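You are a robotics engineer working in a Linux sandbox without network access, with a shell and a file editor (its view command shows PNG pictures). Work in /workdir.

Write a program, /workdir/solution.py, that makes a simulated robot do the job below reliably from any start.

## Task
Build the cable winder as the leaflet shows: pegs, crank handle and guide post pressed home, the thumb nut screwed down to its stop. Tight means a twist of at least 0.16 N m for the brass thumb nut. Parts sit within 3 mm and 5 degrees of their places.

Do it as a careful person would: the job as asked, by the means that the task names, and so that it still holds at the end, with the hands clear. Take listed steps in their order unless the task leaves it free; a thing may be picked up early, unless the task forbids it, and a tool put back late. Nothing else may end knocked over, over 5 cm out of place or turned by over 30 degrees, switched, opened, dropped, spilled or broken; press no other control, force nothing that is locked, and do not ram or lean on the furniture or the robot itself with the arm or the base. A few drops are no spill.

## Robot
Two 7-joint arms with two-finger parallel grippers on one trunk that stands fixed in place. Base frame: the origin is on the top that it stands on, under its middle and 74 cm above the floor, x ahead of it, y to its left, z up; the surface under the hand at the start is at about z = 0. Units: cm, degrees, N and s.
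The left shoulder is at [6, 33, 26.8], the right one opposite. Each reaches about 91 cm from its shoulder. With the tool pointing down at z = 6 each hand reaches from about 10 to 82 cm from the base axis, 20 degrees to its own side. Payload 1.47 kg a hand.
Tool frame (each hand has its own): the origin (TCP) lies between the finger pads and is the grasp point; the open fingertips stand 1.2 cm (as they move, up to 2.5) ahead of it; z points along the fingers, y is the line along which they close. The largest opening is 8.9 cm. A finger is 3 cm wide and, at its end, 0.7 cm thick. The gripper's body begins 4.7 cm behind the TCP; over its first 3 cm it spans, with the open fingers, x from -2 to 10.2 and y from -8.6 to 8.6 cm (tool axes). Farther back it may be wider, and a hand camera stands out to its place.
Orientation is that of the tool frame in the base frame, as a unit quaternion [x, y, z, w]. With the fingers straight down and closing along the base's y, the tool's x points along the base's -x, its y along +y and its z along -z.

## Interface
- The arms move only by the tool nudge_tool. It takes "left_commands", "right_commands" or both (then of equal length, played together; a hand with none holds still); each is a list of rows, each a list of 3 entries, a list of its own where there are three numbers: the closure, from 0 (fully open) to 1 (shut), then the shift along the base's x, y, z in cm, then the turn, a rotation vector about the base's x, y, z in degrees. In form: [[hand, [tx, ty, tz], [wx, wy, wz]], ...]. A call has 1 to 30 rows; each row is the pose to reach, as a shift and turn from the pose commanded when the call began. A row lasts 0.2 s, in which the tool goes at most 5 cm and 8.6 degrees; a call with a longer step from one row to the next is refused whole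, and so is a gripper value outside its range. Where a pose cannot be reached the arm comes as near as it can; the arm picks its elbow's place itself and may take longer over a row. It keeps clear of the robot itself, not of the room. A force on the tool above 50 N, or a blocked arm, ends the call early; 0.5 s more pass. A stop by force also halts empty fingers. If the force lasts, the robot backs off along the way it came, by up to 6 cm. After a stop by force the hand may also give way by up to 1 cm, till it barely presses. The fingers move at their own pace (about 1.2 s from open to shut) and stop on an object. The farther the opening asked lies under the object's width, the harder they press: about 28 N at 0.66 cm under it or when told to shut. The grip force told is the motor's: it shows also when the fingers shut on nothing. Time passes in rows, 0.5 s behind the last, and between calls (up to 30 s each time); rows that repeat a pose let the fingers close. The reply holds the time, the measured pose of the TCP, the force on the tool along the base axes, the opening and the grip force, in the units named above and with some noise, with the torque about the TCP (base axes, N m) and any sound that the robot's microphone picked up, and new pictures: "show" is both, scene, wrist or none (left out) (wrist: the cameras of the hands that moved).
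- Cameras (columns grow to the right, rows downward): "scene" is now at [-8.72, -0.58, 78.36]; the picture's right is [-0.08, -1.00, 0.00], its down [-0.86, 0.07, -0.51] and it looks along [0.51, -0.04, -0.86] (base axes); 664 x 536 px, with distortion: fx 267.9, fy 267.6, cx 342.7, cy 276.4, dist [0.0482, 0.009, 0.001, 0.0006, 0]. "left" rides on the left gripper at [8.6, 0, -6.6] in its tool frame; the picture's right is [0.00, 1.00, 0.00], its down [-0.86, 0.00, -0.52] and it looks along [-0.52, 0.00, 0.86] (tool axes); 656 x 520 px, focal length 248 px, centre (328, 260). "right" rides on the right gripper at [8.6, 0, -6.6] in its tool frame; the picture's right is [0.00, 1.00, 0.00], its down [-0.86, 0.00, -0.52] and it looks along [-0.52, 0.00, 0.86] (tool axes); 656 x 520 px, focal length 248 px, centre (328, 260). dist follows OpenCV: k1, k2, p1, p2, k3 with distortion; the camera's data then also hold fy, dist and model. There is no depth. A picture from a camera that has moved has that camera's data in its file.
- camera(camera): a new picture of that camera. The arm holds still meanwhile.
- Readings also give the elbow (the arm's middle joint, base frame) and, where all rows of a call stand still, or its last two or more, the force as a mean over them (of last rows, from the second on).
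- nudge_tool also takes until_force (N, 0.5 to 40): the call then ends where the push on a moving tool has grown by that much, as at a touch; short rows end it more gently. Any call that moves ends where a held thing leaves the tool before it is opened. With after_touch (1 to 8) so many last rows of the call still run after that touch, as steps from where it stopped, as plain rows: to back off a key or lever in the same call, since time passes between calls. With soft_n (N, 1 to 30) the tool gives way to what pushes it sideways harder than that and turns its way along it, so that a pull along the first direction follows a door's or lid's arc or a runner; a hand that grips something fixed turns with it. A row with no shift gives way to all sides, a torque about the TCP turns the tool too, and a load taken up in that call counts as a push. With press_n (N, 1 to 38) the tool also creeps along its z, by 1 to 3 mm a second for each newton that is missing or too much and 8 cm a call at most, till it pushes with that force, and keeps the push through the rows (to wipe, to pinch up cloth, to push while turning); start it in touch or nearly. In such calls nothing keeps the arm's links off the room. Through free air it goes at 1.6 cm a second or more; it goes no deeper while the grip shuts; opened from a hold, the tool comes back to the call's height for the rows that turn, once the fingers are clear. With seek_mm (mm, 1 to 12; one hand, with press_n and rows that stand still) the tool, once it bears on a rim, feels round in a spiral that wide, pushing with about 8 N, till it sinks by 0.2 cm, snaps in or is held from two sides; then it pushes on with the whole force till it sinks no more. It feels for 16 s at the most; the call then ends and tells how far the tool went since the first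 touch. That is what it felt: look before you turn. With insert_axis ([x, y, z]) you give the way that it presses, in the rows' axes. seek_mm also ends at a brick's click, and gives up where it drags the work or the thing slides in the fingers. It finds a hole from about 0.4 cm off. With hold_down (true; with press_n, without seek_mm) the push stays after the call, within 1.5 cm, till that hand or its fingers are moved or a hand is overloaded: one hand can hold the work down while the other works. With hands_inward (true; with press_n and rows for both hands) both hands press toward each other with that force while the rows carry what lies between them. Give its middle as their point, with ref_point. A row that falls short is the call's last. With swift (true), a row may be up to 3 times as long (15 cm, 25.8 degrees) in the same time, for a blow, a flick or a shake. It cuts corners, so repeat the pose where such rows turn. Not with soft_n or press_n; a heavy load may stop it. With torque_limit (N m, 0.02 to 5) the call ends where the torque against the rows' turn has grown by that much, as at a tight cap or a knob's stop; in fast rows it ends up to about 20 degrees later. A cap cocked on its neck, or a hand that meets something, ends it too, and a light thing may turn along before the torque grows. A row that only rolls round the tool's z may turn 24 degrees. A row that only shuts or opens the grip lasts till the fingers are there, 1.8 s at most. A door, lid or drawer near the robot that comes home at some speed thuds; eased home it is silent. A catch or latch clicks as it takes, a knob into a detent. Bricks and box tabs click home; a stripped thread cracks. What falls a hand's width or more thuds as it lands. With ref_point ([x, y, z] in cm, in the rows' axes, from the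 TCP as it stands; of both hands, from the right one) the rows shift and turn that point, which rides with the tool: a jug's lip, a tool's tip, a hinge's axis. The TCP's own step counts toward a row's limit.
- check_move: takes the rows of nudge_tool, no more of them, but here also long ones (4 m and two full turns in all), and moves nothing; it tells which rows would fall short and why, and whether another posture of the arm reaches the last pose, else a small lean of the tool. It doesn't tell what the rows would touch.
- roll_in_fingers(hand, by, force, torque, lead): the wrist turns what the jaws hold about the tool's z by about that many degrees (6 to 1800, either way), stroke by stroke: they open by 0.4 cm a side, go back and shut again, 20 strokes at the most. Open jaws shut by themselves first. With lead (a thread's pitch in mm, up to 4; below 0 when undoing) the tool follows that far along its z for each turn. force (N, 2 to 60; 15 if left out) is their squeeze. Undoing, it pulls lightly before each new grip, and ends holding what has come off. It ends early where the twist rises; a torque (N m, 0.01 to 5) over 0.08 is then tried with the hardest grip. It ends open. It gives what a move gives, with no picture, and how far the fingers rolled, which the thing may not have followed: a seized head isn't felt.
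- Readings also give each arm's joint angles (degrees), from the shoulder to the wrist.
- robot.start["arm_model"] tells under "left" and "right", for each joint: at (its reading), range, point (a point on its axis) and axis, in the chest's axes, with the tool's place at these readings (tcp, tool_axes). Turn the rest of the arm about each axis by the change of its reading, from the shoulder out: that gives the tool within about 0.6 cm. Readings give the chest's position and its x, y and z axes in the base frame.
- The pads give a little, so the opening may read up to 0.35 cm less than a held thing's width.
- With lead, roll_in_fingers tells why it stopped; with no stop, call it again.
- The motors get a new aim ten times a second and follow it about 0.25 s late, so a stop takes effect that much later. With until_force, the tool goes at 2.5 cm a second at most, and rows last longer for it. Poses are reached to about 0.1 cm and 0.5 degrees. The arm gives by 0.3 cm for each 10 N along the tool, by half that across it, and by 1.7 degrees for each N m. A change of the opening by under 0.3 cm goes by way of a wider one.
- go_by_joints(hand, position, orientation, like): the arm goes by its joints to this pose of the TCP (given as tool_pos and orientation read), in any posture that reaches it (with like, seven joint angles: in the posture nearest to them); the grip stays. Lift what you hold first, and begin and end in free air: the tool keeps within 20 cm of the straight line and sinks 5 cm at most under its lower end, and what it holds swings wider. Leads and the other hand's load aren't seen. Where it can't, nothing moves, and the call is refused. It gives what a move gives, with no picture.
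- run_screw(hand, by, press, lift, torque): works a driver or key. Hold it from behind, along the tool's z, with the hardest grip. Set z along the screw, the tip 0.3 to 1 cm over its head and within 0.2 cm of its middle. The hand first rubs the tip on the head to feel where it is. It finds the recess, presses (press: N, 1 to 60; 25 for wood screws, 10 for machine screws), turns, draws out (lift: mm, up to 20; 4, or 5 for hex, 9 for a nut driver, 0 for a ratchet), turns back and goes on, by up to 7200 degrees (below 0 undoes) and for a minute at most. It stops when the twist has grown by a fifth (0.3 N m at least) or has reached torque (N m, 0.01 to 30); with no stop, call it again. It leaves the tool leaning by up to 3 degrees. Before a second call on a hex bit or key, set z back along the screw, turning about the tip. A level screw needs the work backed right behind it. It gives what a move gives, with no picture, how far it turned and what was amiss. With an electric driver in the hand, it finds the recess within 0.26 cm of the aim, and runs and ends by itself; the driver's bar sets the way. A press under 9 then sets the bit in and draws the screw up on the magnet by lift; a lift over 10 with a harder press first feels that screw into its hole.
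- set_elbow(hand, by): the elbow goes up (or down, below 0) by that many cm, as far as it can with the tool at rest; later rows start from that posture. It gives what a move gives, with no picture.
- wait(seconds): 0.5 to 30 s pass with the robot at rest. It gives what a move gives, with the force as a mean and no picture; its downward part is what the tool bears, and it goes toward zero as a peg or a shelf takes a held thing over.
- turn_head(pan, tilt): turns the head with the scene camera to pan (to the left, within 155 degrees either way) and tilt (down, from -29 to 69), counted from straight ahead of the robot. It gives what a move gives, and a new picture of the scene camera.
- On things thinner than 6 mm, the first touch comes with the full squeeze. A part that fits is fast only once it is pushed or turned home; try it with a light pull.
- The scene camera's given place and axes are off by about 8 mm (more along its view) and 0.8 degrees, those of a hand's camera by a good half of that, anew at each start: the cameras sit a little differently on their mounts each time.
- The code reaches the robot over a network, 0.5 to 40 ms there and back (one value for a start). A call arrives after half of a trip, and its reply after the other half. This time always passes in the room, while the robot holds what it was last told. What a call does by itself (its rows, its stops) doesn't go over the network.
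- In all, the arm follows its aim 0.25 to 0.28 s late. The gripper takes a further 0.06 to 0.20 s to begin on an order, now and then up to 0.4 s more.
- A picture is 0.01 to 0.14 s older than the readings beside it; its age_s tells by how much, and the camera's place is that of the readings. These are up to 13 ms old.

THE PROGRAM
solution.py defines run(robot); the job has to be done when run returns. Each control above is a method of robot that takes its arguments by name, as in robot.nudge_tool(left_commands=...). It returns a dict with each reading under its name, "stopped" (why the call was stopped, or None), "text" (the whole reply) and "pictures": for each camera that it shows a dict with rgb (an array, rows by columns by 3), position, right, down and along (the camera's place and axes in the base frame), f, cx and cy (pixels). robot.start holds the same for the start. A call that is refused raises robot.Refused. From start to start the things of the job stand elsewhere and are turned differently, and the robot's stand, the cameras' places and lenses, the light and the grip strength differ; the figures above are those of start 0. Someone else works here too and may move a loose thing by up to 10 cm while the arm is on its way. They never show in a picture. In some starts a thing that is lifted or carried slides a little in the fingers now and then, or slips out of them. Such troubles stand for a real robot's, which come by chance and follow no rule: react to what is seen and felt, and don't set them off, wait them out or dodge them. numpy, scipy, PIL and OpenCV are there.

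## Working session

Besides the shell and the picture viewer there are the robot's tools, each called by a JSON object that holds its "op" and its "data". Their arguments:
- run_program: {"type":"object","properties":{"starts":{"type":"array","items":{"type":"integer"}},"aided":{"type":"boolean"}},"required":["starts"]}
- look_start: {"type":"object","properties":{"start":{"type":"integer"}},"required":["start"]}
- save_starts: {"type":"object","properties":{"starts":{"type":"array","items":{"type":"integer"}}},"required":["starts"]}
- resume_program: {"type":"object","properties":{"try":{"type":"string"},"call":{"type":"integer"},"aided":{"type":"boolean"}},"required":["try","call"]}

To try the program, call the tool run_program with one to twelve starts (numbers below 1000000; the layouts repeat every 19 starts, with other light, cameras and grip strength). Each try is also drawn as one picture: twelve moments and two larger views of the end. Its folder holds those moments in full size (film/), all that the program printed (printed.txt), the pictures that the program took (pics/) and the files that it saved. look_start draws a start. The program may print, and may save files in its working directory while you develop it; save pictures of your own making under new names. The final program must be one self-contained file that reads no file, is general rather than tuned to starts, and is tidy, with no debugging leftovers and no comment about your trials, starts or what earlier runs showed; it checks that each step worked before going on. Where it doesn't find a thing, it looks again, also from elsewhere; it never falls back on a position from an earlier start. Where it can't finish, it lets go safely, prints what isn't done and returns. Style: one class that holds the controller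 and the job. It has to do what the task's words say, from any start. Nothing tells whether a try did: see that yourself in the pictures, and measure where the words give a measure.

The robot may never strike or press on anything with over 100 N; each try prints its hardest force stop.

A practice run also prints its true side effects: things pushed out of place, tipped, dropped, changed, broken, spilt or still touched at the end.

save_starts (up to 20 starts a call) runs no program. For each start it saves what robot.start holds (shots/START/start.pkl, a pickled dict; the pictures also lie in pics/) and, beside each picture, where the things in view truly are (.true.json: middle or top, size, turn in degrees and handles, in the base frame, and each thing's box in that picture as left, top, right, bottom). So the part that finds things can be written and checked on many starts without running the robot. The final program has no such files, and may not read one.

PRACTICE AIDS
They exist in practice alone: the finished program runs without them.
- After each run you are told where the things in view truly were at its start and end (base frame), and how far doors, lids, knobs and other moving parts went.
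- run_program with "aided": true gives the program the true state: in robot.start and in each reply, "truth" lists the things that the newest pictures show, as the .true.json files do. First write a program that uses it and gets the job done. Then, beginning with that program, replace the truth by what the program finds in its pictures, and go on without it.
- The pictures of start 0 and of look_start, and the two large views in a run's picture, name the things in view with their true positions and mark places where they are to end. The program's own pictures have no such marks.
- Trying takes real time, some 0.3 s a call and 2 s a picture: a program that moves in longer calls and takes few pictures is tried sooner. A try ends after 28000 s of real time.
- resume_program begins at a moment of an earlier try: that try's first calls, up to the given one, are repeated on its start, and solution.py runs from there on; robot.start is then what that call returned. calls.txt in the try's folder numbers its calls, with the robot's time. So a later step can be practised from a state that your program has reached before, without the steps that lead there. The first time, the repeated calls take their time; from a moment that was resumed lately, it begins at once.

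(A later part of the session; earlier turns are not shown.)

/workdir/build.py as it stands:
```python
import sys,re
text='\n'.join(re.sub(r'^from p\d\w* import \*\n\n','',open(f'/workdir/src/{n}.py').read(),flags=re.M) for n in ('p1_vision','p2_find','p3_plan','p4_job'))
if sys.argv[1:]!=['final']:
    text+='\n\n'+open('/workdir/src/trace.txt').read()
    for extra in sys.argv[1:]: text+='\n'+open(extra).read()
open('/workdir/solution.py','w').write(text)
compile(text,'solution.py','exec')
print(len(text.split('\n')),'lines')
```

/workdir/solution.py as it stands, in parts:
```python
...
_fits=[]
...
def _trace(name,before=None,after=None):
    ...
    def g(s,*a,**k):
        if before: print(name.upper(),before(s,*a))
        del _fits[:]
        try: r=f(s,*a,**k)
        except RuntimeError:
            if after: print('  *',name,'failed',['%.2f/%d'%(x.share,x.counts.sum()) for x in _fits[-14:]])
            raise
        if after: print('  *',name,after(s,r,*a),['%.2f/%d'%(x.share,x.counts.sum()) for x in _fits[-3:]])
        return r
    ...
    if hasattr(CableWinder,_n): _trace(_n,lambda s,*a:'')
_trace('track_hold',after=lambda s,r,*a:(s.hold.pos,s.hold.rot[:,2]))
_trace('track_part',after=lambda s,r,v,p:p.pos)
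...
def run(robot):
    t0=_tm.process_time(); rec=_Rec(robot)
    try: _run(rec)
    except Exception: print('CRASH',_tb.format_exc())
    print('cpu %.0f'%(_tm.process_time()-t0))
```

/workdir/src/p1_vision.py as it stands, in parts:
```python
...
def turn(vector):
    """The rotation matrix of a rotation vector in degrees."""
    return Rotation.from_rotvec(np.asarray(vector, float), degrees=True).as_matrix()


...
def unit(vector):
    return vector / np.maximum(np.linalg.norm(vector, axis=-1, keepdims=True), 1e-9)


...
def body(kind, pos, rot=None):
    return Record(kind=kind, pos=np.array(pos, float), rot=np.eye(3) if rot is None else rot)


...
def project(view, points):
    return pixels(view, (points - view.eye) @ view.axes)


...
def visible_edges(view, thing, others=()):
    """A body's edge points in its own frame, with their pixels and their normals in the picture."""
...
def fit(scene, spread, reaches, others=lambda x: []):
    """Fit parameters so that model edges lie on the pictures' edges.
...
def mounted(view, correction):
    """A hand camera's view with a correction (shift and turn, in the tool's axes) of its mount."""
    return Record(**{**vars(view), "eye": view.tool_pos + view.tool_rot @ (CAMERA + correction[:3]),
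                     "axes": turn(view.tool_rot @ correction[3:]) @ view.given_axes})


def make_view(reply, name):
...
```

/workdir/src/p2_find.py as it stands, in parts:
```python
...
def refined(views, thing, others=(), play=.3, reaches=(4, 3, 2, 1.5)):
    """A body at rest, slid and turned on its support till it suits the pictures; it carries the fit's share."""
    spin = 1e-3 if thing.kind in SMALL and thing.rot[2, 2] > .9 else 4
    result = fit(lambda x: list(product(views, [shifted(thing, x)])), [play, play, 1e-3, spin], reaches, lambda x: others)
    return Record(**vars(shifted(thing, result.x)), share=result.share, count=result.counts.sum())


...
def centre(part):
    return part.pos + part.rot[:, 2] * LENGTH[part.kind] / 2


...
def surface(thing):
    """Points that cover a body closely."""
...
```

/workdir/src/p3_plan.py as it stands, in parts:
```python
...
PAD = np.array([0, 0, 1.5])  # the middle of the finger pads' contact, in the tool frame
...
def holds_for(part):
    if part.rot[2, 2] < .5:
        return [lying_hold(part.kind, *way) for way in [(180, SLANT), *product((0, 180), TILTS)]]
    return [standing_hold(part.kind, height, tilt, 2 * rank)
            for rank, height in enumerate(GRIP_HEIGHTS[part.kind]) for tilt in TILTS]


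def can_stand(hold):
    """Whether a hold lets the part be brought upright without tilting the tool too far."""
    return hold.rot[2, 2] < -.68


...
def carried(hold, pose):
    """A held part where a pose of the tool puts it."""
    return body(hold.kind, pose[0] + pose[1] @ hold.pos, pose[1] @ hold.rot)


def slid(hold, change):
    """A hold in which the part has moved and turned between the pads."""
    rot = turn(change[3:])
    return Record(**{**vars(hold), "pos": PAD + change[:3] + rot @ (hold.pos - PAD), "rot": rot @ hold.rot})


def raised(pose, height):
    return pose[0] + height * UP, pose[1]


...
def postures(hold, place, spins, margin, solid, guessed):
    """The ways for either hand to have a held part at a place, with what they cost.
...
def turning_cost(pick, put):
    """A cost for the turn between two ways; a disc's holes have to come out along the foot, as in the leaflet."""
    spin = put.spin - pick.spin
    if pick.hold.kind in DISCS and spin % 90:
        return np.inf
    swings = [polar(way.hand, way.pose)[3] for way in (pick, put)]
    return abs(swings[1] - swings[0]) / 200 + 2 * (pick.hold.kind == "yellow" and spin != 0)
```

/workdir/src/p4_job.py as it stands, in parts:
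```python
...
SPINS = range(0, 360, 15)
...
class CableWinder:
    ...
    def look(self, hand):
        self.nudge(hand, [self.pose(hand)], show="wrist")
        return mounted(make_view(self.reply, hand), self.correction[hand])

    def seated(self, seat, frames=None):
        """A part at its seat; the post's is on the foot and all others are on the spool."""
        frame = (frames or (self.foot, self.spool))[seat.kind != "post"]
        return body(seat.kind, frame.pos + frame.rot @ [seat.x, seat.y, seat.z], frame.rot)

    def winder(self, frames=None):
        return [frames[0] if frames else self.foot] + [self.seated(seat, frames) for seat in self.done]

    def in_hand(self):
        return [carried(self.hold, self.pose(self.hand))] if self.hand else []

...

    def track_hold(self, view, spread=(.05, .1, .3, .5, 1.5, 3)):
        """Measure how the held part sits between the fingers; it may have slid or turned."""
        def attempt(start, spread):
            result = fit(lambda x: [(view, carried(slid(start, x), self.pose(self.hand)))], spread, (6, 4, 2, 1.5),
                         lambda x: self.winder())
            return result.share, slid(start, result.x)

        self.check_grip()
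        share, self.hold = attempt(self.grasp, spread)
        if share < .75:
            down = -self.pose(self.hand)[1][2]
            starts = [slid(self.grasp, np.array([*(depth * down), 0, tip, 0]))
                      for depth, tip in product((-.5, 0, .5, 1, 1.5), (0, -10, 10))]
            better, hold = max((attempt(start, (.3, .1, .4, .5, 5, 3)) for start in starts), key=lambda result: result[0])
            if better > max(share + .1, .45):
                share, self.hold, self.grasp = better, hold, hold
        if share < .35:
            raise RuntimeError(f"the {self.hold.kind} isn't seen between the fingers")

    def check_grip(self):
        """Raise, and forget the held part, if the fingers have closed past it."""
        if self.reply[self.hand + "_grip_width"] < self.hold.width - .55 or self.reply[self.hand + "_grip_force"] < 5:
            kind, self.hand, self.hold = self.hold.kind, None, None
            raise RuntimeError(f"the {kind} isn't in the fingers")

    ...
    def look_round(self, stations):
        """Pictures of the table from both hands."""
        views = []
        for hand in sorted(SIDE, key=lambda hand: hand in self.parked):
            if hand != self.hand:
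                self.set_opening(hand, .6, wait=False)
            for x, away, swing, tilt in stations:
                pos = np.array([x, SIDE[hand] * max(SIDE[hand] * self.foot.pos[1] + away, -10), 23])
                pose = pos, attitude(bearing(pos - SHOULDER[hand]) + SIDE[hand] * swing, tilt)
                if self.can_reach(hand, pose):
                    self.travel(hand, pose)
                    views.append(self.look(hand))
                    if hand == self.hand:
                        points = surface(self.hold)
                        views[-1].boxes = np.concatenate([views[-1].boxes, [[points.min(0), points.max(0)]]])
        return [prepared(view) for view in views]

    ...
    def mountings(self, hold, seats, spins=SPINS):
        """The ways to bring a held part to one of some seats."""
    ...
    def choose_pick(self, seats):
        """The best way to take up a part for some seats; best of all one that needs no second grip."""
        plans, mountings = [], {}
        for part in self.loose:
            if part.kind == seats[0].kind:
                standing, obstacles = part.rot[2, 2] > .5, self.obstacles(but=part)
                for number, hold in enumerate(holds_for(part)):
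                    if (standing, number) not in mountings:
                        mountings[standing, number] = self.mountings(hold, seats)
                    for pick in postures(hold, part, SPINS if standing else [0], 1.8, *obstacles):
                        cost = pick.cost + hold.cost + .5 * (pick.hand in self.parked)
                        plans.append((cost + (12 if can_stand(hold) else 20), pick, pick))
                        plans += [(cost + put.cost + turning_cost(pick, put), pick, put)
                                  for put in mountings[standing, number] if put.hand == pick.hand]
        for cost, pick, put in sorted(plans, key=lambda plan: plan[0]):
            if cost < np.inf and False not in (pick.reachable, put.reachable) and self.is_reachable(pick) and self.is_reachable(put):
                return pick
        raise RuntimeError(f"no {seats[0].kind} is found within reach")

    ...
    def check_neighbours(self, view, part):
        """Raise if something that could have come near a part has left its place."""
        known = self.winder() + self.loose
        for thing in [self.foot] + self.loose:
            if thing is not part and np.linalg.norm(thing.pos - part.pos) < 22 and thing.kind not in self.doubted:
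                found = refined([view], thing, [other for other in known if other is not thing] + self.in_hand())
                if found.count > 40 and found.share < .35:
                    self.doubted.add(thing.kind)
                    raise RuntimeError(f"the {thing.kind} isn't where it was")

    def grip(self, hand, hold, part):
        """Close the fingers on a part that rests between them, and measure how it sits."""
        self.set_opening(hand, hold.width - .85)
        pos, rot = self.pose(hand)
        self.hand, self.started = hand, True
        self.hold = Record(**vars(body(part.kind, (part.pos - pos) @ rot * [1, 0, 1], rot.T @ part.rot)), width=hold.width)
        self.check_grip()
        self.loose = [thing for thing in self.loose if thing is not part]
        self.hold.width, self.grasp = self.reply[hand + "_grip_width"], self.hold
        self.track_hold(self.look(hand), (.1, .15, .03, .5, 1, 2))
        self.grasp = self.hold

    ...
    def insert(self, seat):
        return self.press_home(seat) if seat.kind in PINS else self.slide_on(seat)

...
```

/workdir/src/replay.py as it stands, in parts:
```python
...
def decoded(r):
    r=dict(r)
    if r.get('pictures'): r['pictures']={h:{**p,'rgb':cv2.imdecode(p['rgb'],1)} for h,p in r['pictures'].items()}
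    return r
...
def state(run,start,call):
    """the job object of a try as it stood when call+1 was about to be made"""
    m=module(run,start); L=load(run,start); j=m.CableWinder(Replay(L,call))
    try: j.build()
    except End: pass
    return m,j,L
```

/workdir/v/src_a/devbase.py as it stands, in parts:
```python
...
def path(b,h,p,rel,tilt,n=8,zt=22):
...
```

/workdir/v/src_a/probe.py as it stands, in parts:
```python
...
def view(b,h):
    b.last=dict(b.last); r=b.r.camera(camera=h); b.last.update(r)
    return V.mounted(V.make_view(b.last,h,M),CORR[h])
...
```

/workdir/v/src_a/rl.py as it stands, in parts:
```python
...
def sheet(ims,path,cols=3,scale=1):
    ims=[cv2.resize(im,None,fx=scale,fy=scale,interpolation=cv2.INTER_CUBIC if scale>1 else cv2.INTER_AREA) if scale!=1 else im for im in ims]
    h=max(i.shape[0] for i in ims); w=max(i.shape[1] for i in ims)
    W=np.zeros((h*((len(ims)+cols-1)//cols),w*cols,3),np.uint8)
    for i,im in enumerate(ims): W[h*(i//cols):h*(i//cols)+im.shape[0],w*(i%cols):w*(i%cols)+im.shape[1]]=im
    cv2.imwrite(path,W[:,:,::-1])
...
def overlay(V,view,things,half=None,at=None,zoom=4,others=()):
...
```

View /workdir/runs/018_start5/film.png

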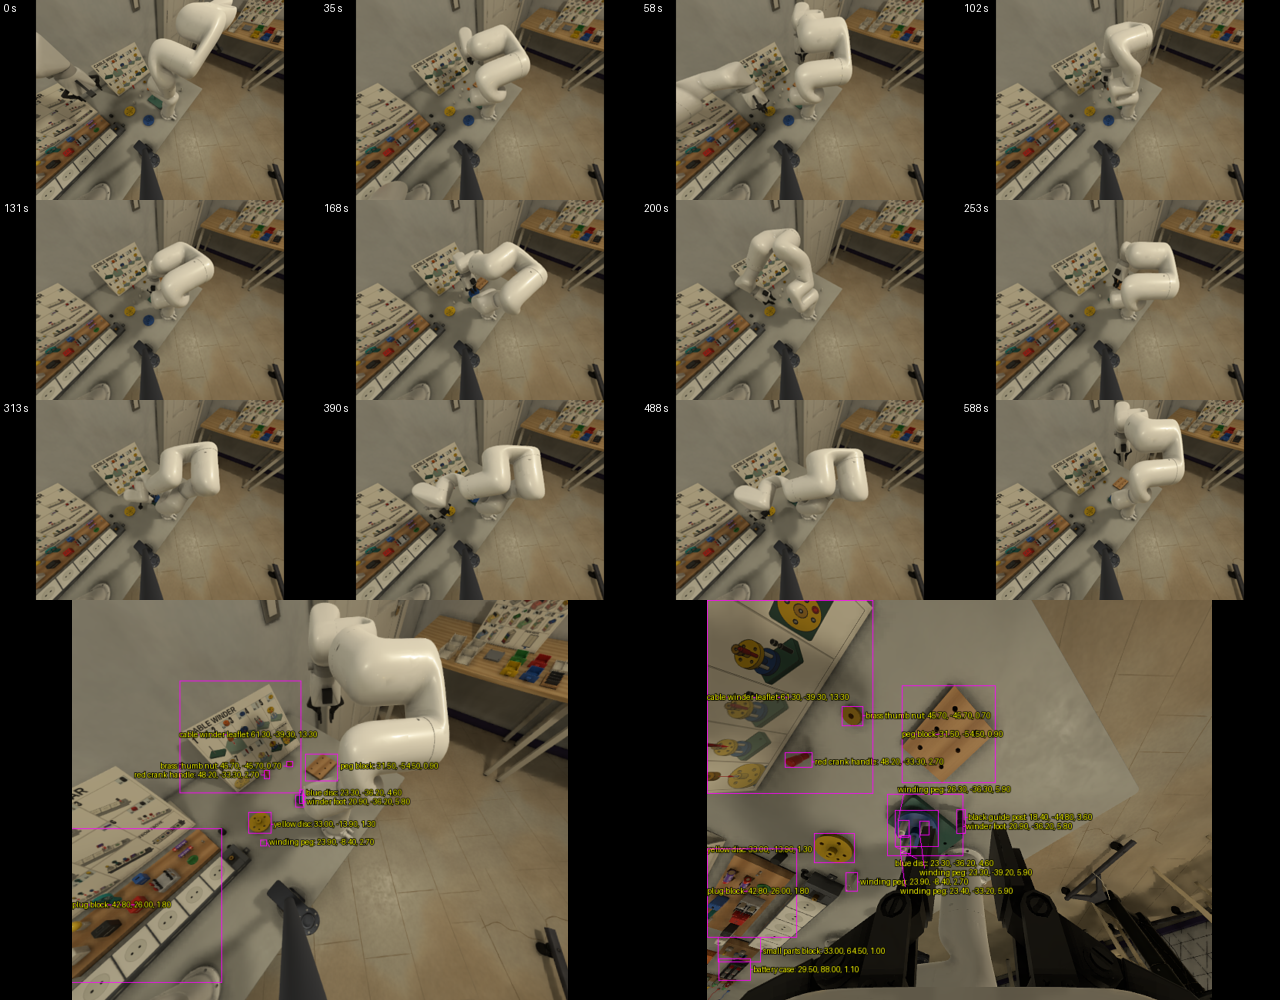

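```bash
cd /workdir; cat > t19.py <<'E'
import sys; sys.path.insert(0,'src')
from replay import *
import rl
np.set_printoptions(precision=2,suppress=True,linewidth=200)
m,j,L=state(18,5,323)
ims=[]
for c in (316,318,323):
    v=m.mounted(m.make_view(decoded(L[c][2]),'right'),j.correction['right'])
    t=m.body('peg',[24.11,-8.58,0]) if c<323 else j.in_hand()[0]
    ims.append(rl.overlay(m,v,[t]))
    if c==323:
        ims.append(rl.overlay(m,v,[m.body('peg',[24.07,-8.55,0])]))
        s=m.visible_edges(v,t)[1]; at=(s.min(0)+s.max(0))/2
        ims.append(rl.overlay(m,v,[],half=45,at=at))
rl.sheet(ims,'v/a.png',3)
E
python3 t19.py | tail -3; grep -B3 "^Trouble" runs/018_start17/printed.txt | cut -c1-150; grep "track_hold\|^PICK\|^MOUNT\|^SET" runs/018_start17/printed.txt | cut -c1-130
```

```text
The peg is mounted.
The peg is mounted.
The peg is mounted.
   198 t373 nudge r 15 [43.0, 3.93, 17.44] F [0.0, -0.7, 0.4] w 1.36 19.9 e54  
   199 t374 nudge r 1 [42.99, 3.96, 17.41] F [0.3, 0.0, 0.0] w 1.36 20.1 e54 show=wrist  
  * track_hold (array([ 3.42, -0.04,  2.22]), array([-1.  , -0.02,  0.  ])) ['0.31/101', '0.29/108', '0.33/101']
Trouble: the nut isn't where it was.
PICK left ring at [31.41 14.49 -0.  ] tilt -18 swing -68 cost 0.0
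  * track_hold (array([0.58, 0.  , 3.01]), array([-0.33,  0.01, -0.95])) ['0.87/85']
MOUNT left ring at [32.46 -0.02  4.9 ] tilt -19 swing -63 cost 0.0
  * track_hold (array([0.57, 0.02, 3.05]), array([-0.33,  0.01, -0.94])) ['0.89/85']
  * track_hold (array([0.57, 0.01, 3.03]), array([-0.33,  0.01, -0.94])) ['0.89/85']
PICK left blue at [12.43 17.09 -0.  ] tilt -18 swing -37 cost 0.0
  * track_hold (array([1.12, 0.04, 4.69]), array([-0.31,  0.  , -0.95])) ['0.86/239']
MOUNT left blue at [32.51  0.07  3.  ] tilt -18 swing -19 cost 0.1
  * track_hold (array([1.09, 0.05, 4.72]), array([-0.3 ,  0.  , -0.95])) ['0.87/238']
  * track_hold (array([1.1 , 0.03, 4.71]), array([-0.31,  0.  , -0.95])) ['0.86/240']
PICK left peg at [ 39.85 -11.99   0.  ] tilt 0 swing -112 cost 0.0
  * track_hold (array([ 0.01, -0.01,  4.83]), array([ 0.01,  0.01, -1.  ])) ['0.75/96']
MOUNT left peg at [29.62 -1.    3.2 ] tilt 0 swing -105 cost 0.9
  * track_hold (array([-0.02,  0.02,  4.8 ]), array([ 0.01,  0.01, -1.  ])) ['0.78/91']
  * track_hold (array([0.  , 0.  , 4.81]), array([ 0.01,  0.01, -1.  ])) ['0.51/83', '0.56/85', '0.40/83']
PICK right peg at [ 49.7  -23.84   0.  ] tilt 0 swing 63 cost 0.0
  * track_hold (array([-0.02, -0.02,  4.93]), array([ 0.01, -0.  , -1.  ])) ['0.44/90', '0.44/93', '0.29/98']
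MOUNT right peg at [31.17  2.75  3.2 ] tilt 0 swing 60 cost 1.0
  * track_hold (array([ 0.  , -0.02,  4.96]), array([ 0., -0., -1.])) ['0.36/95', '0.49/89', '0.37/94']
  * track_hold (array([ 0.02, -0.03,  4.97]), array([-0., -0., -1.])) ['0.83/83']
PICK right peg at [ 26.57 -29.99   0.  ] tilt -18 swing -23 cost 0.0
  * track_hold (array([ 1.31, -0.02,  5.03]), array([-0.32, -0.  , -0.95])) ['0.34/95', '0.42/92', '0.44/98']
MOUNT right peg at [35.26  1.08  3.2 ] tilt -18 swing -27 cost 2.2
  * track_hold (array([ 1.31, -0.04,  5.  ]), array([-0.32,  0.  , -0.95])) ['0.51/96', '0.46/95', '0.35/96']
  * track_hold (array([ 1.32, -0.05,  4.99]), array([-0.32,  0.  , -0.95])) ['0.42/81', '0.41/84', '0.41/81']
PICK right peg at [ 33.11 -12.49   0.7 ] tilt 0 swing -130 cost 0.5
  * track_hold (array([3.41, 0.01, 2.09]), array([-1.  , -0.  , -0.01])) ['0.16/108', '0.15/105', '0.28/104']
SET_DOWN 
  * track_hold (array([ 3.42, -0.04,  2.22]), array([-1.  , -0.02,  0.  ])) ['0.31/101', '0.29/108', '0.33/101']
SET_DOWN 
  * track_hold (array([ 3.17, -0.05,  2.45]), array([-1.  , -0.02, -0.01])) ['0.28/103', '0.35/105', '0.33/106']
PICK right peg at [42.12  7.28  0.7 ] tilt 55 swing 61 cost 2.9
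  * track_hold (array([0.86, 0.  , 5.06]), array([-0.57,  0.  , -0.82])) ['0.52/100', '0.40/101', '0.43/92']
MOUNT right peg at [33.52 -2.82  3.2 ] tilt -35 swing -114 cost 1.5
  * track_hold (array([0.86, 0.02, 4.96]), array([-0.57, -0.  , -0.82])) ['0.45/102', '0.38/99', '0.47/100']
  * track_hold (array([ 0.88, -0.01,  5.06]), array([-0.58,  0.01, -0.82])) ['0.46/88', '0.41/98', '0.43/75']
PICK left yellow at [35.84 23.89  0.  ] tilt -18 swing 67 cost 0.0
  * track_hold (array([1. , 0. , 4.1]), array([-0.31,  0.  , -0.95])) ['0.86/236']
MOUNT left yellow at [32.46  0.09  7.6 ] tilt -18 swing 28 cost 0.2
  * track_hold (array([0.98, 0.03, 4.09]), array([-0.3 ,  0.  , -0.95])) ['0.87/228']
  * track_hold (array([1.01, 0.02, 4.11]), array([-0.31,  0.  , -0.95])) ['0.85/230']
PICK left nut at [44.4  -3.86 -0.  ] tilt 0 swing -106 cost 0.0
  * track_hold (array([-0.01,  0.04,  2.88]), array([-0.01, -0.  , -1.  ])) ['0.85/85']
MOUNT left nut at [32.48 -0.04 11.  ] tilt -1 swing -106 cost 0.0
  * track_hold (array([-0.02,  0.03,  2.92]), array([-0.01, -0.  , -1.  ])) ['0.76/85']
  * track_hold (array([-0.02,  0.02,  2.92]), array([-0.01, -0.  , -1.  ])) ['0.77/85']
PICK right handle at [ 16.42 -18.09   0.  ] tilt -18 swing 34 cost 0.0
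  * track_hold (array([ 1.34, -0.05,  5.42]), array([-0.3 ,  0.  , -0.95])) ['0.35/86', '0.46/85', '0.32/84']
MOUNT right handle at [29.26  1.3   7.65] tilt -18 swing 101 cost 2.5
  * track_hold (array([1.34, 0.  , 5.44]), array([-0.3 ,  0.  , -0.95])) ['0.75/84']
  * track_hold (array([1.33, 0.03, 5.47]), array([-0.3 , -0.01, -0.95])) ['0.81/84']
PICK right post at [ 15.34 -21.8    0.  ] tilt -18 swing 10 cost 0.1
  * track_hold (array([ 1.97, -0.01,  6.99]), array([-0.31,  0.  , -0.95])) ['0.83/117']
MOUNT right post at [24.43 -2.69  0.55] tilt -18 swing 93 cost 0.4
  * track_hold (array([1.99, 0.  , 7.12]), array([-0.36, -0.  , -0.93])) ['0.44/118', '0.55/117', '0.34/118']
  * track_hold (array([1.95, 0.01, 7.1 ]), array([-0.35, -0.  , -0.94])) ['0.85/117']
```

View /workdir/v/a.png

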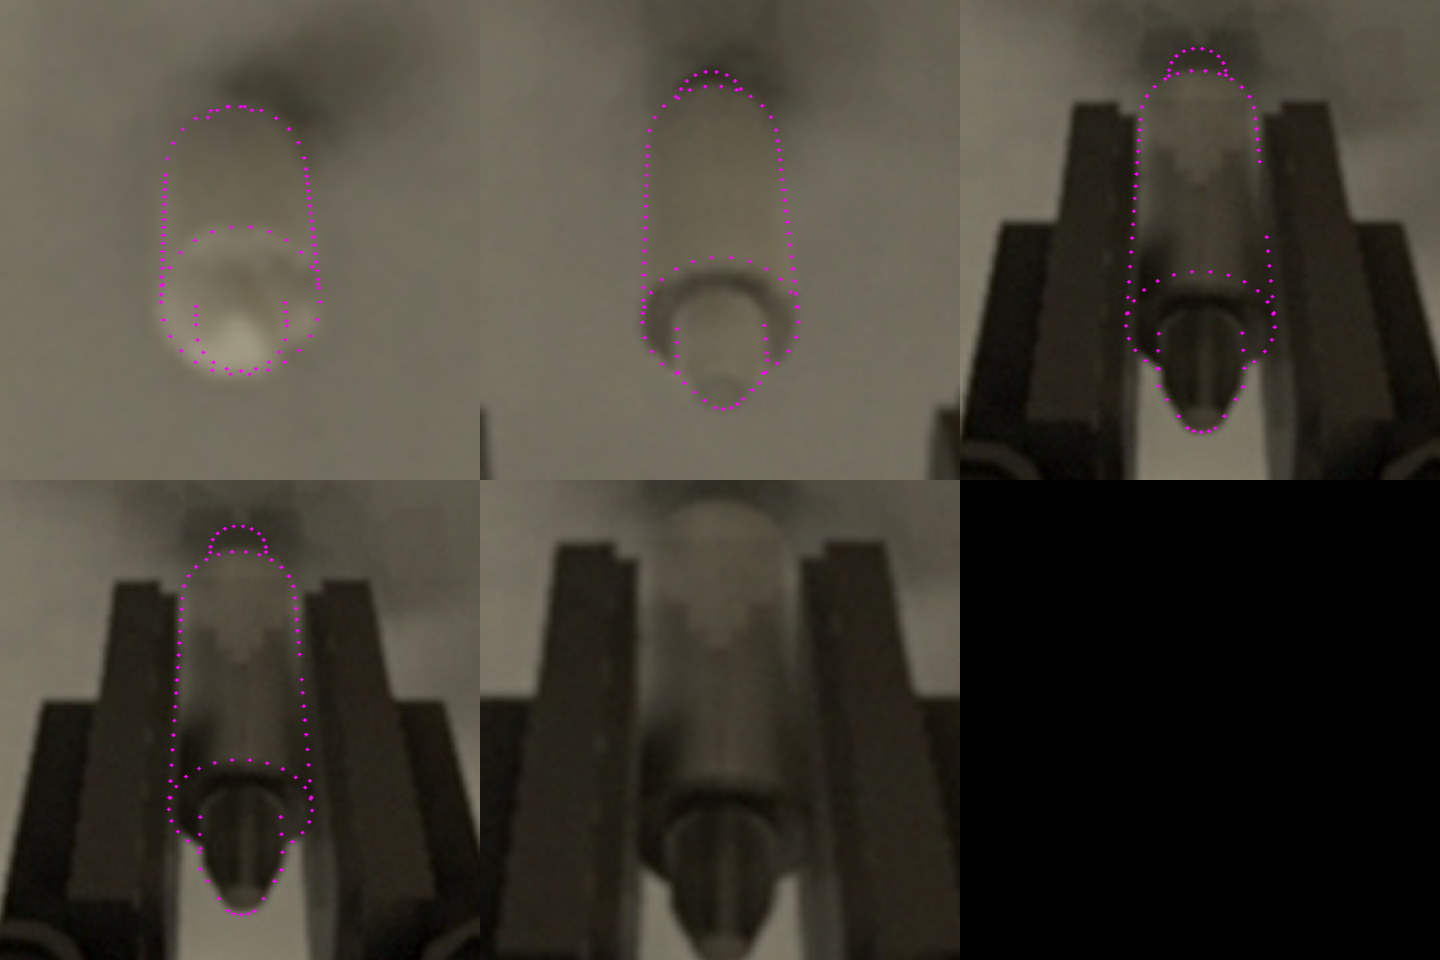

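```bash
cd /workdir; cat > ed.py <<'E'
def sub(path,old,new):
    s=open(path).read(); assert s.count(old)==1,(path,old[:60],s.count(old)); open(path,'w').write(s.replace(old,new))
def between(path,a,b,new):
    s=open(path).read(); assert s.count(a)==1,(a,s.count(a)); i=s.index(a); j=s.index(b,i); open(path,'w').write(s[:i]+new+s[j:])
P1,P2,P3,P4=['/workdir/src/%s.py'%n for n in ('p1_vision','p2_find','p3_plan','p4_job')]
E
python3 - <<'E'
from ed import *
between(P3,'def slid(','def raised','''def slid(hold, down, change):
    """A hold in which the part has moved (across, between the pads, down) and turned; down is in the tool frame."""
    down, rot = unit(down * [1, 0, 1]), turn(change[3:])
    shift = change[:3] @ [np.cross([0, 1, 0], down), [0, 1, 0], down]
    return Record(**{**vars(hold), "pos": PAD + shift + rot @ (hold.pos - PAD), "rot": rot @ hold.rot})


''')
between(P4,'    def track_hold','    def check_grip','''    def track_hold(self, view, spread=(.02, .1, .3, .5, 1.5, 3)):
        """Measure how the held part sits between the fingers; it may have slid down or turned."""
        def attempt(start, spread):
            result = fit(lambda x: [(view, carried(slid(start, down, x), pose))], spread, (6, 4, 2, 1.5), lambda x: self.winder())
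            return np.average([result.share, .6], weights=[result.counts[0], 15]), slid(start, down, result.x)

        self.check_grip()
        pose = self.pose(self.hand)
        down = -pose[1][2]
        share, self.hold = attempt(self.grasp, spread)
        if share < .7:
            starts = [slid(self.grasp, down, np.array([0, 0, depth, 0, tip, 0]))
                      for depth, tip in product((-.5, 0, .5, 1, 1.5), (0, -10, 10))]
            better, hold = max((attempt(start, (.03, .1, .4, .5, 5, 3)) for start in starts), key=lambda result: result[0])
            if better > max(share + .1, .45):
                share, self.hold, self.grasp = better, hold, hold
        if share < .35:
            raise RuntimeError(f"the {self.hold.kind} isn't seen between the fingers")

''')
sub(P4,"(.1, .15, .03, .5, 1, 2)","(.1, .15, .015, .5, 1, 2)")
between(P4,'        plans, mountings = [], {}','        for cost, pick, put in sorted','''        picks, mountings = [], {}
        for part in self.loose:
            if part.kind == seats[0].kind:
                standing, obstacles = part.rot[2, 2] > .5, self.obstacles(but=part)
                for number, hold in enumerate(holds_for(part)):
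                    if (standing, number) not in mountings:
                        mountings[standing, number] = self.mountings(hold, seats)
                    picks += [(pick.cost + hold.cost + .5 * (pick.hand in self.parked), pick, mountings[standing, number])
                              for pick in postures(hold, part, SPINS if standing else [0], 1.8, *obstacles)]
        regrip = 10 + min((put.cost for puts in mountings.values() for put in puts), default=0)
        plans = [(cost + regrip + 8 * (not can_stand(pick.hold)), pick, pick) for cost, pick, _ in picks]
        plans += [(cost + put.cost + turning_cost(pick, put), pick, put)
                  for cost, pick, puts in picks for put in puts if put.hand == pick.hand]
''')
sub('src/trace.txt',"_trace('track_hold',after=lambda s,r,*a:(s.hold.pos,s.hold.rot[:,2]))","""_NAMES={'ring':'ring','blue':'blue disc','yellow':'yellow disc','peg':'winding peg','nut':'thumb nut','handle':'crank handle','post':'guide post'}
def _true(s):
    part=s.in_hand()[0]; c=centre(part); T=[t for t in s.reply.get('truth') or [] if _NAMES[part.kind] in t['name']]
    if not T: return ''
    t=min(T,key=lambda t:np.linalg.norm(t['centre']-c)); pos,rot=s.pose(s.hand)
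    return 'TRUE %s tilt %s/%.0f err %s'%((t['centre']-pos)@rot,t['tilt'],np.degrees(np.arccos(part.rot[2,2])),(c-t['centre'])@rot)
_trace('track_hold',after=lambda s,r,*a:'%s %s %s first %.2f best %.2f %s'%(s.hold.kind,s.hold.pos,s.hold.rot[:,2],_fits[0].share,max(f.share for f in _fits),_true(s)))""")
sub('src/trace.txt',"['%.2f/%d'%(x.share,x.counts.sum()) for x in _fits[-3:]])","['%.2f/%d'%(x.share,x.counts.sum()) for x in _fits[-1:]])")
sub('src/trace.txt',"    print('cpu %.0f'%(_tm.process_time()-t0))","    print('cpu %.0f'%(_tm.process_time()-t0)); print(' '*1700)")
E
python3 build.py; cat > t19.py <<'E'
import sys; sys.path.insert(0,'src')
from replay import *
import rl
m,j,L=state(18,17,199)
v=m.mounted(m.make_view(decoded(L[199][2]),'right'),j.correction['right'])
nut=[t for t in j.loose if t.kind=='nut'][0]
print(nut.pos,m.refined([v],nut,j.in_hand()))
rl.sheet([v.rgb,rl.overlay(m,v,[nut],half=50,at=m.project(v,nut.pos))],'v/a.png',2)
E
python3 t19.py | tail -4
```

```text
1441 lines
Trouble: the nut isn't where it was.
[ 4.43920474e+01 -3.85243806e+00 -1.19854094e-05] namespace(kind='nut', pos=array([ 4.44387812e+01, -3.91453884e+00, -1.15587515e-05]), rot=array([[ 1.00000000e+00, -2.53436637e-13,  0.00000000e+00],
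       [ 2.53436637e-13,  1.00000000e+00,  0.00000000e+00],
       [ 0.00000000e+00,  0.00000000e+00,  1.00000000e+00]]), share=np.float32(0.30683467), count=np.int64(82))
```

View /workdir/v/a.png

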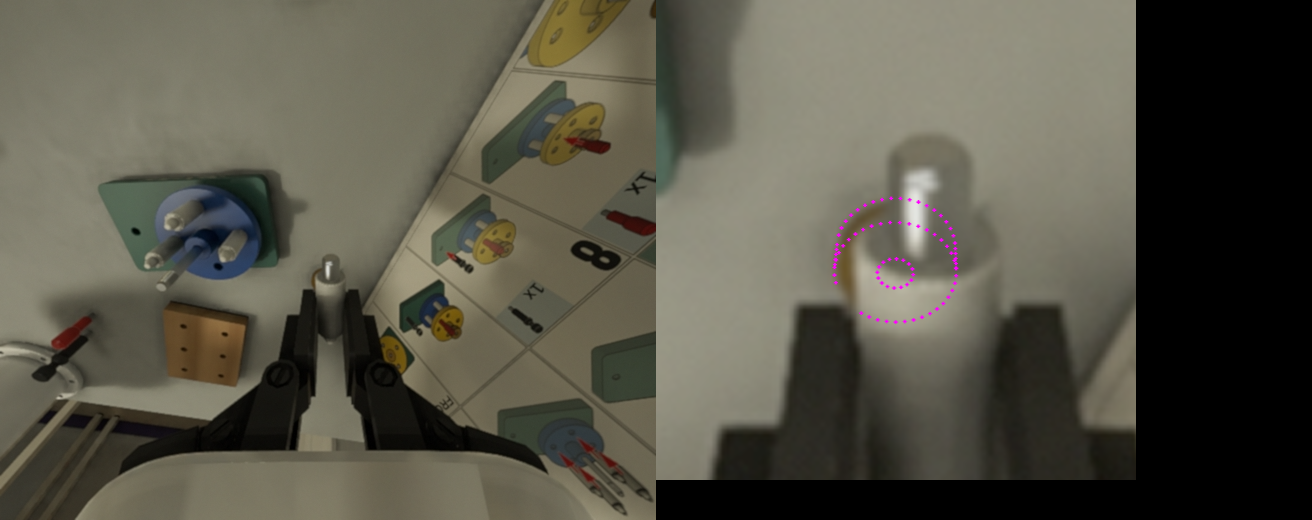

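```bash
cd /workdir; python3 - <<'E'
from ed import *
sub(P4,'''                    views.append(self.look(hand))
                    if hand == self.hand:
                        points = surface(self.hold)
                        views[-1].boxes = np.concatenate([views[-1].boxes, [[points.min(0), points.max(0)]]])
''','''                    views.append(self.past_held(self.look(hand)))
''')
sub(P4,'''    def seated(self''','''    def past_held(self, view):
        """A view in which nothing is sought behind the part that its own hand holds."""
        if view.hand != self.hand:
            return view
        points = surface(self.hold)
        return Record(**{**vars(view), "boxes": np.concatenate([view.boxes, [[points.min(0), points.max(0)]]])})

    def seated(self''')
sub(P4,"refined([view], thing, [other for other in known if other is not thing] + self.in_hand())","refined([self.past_held(view)], thing, [other for other in known if other is not thing])")
E
python3 build.py
```

```text
1445 lines
```

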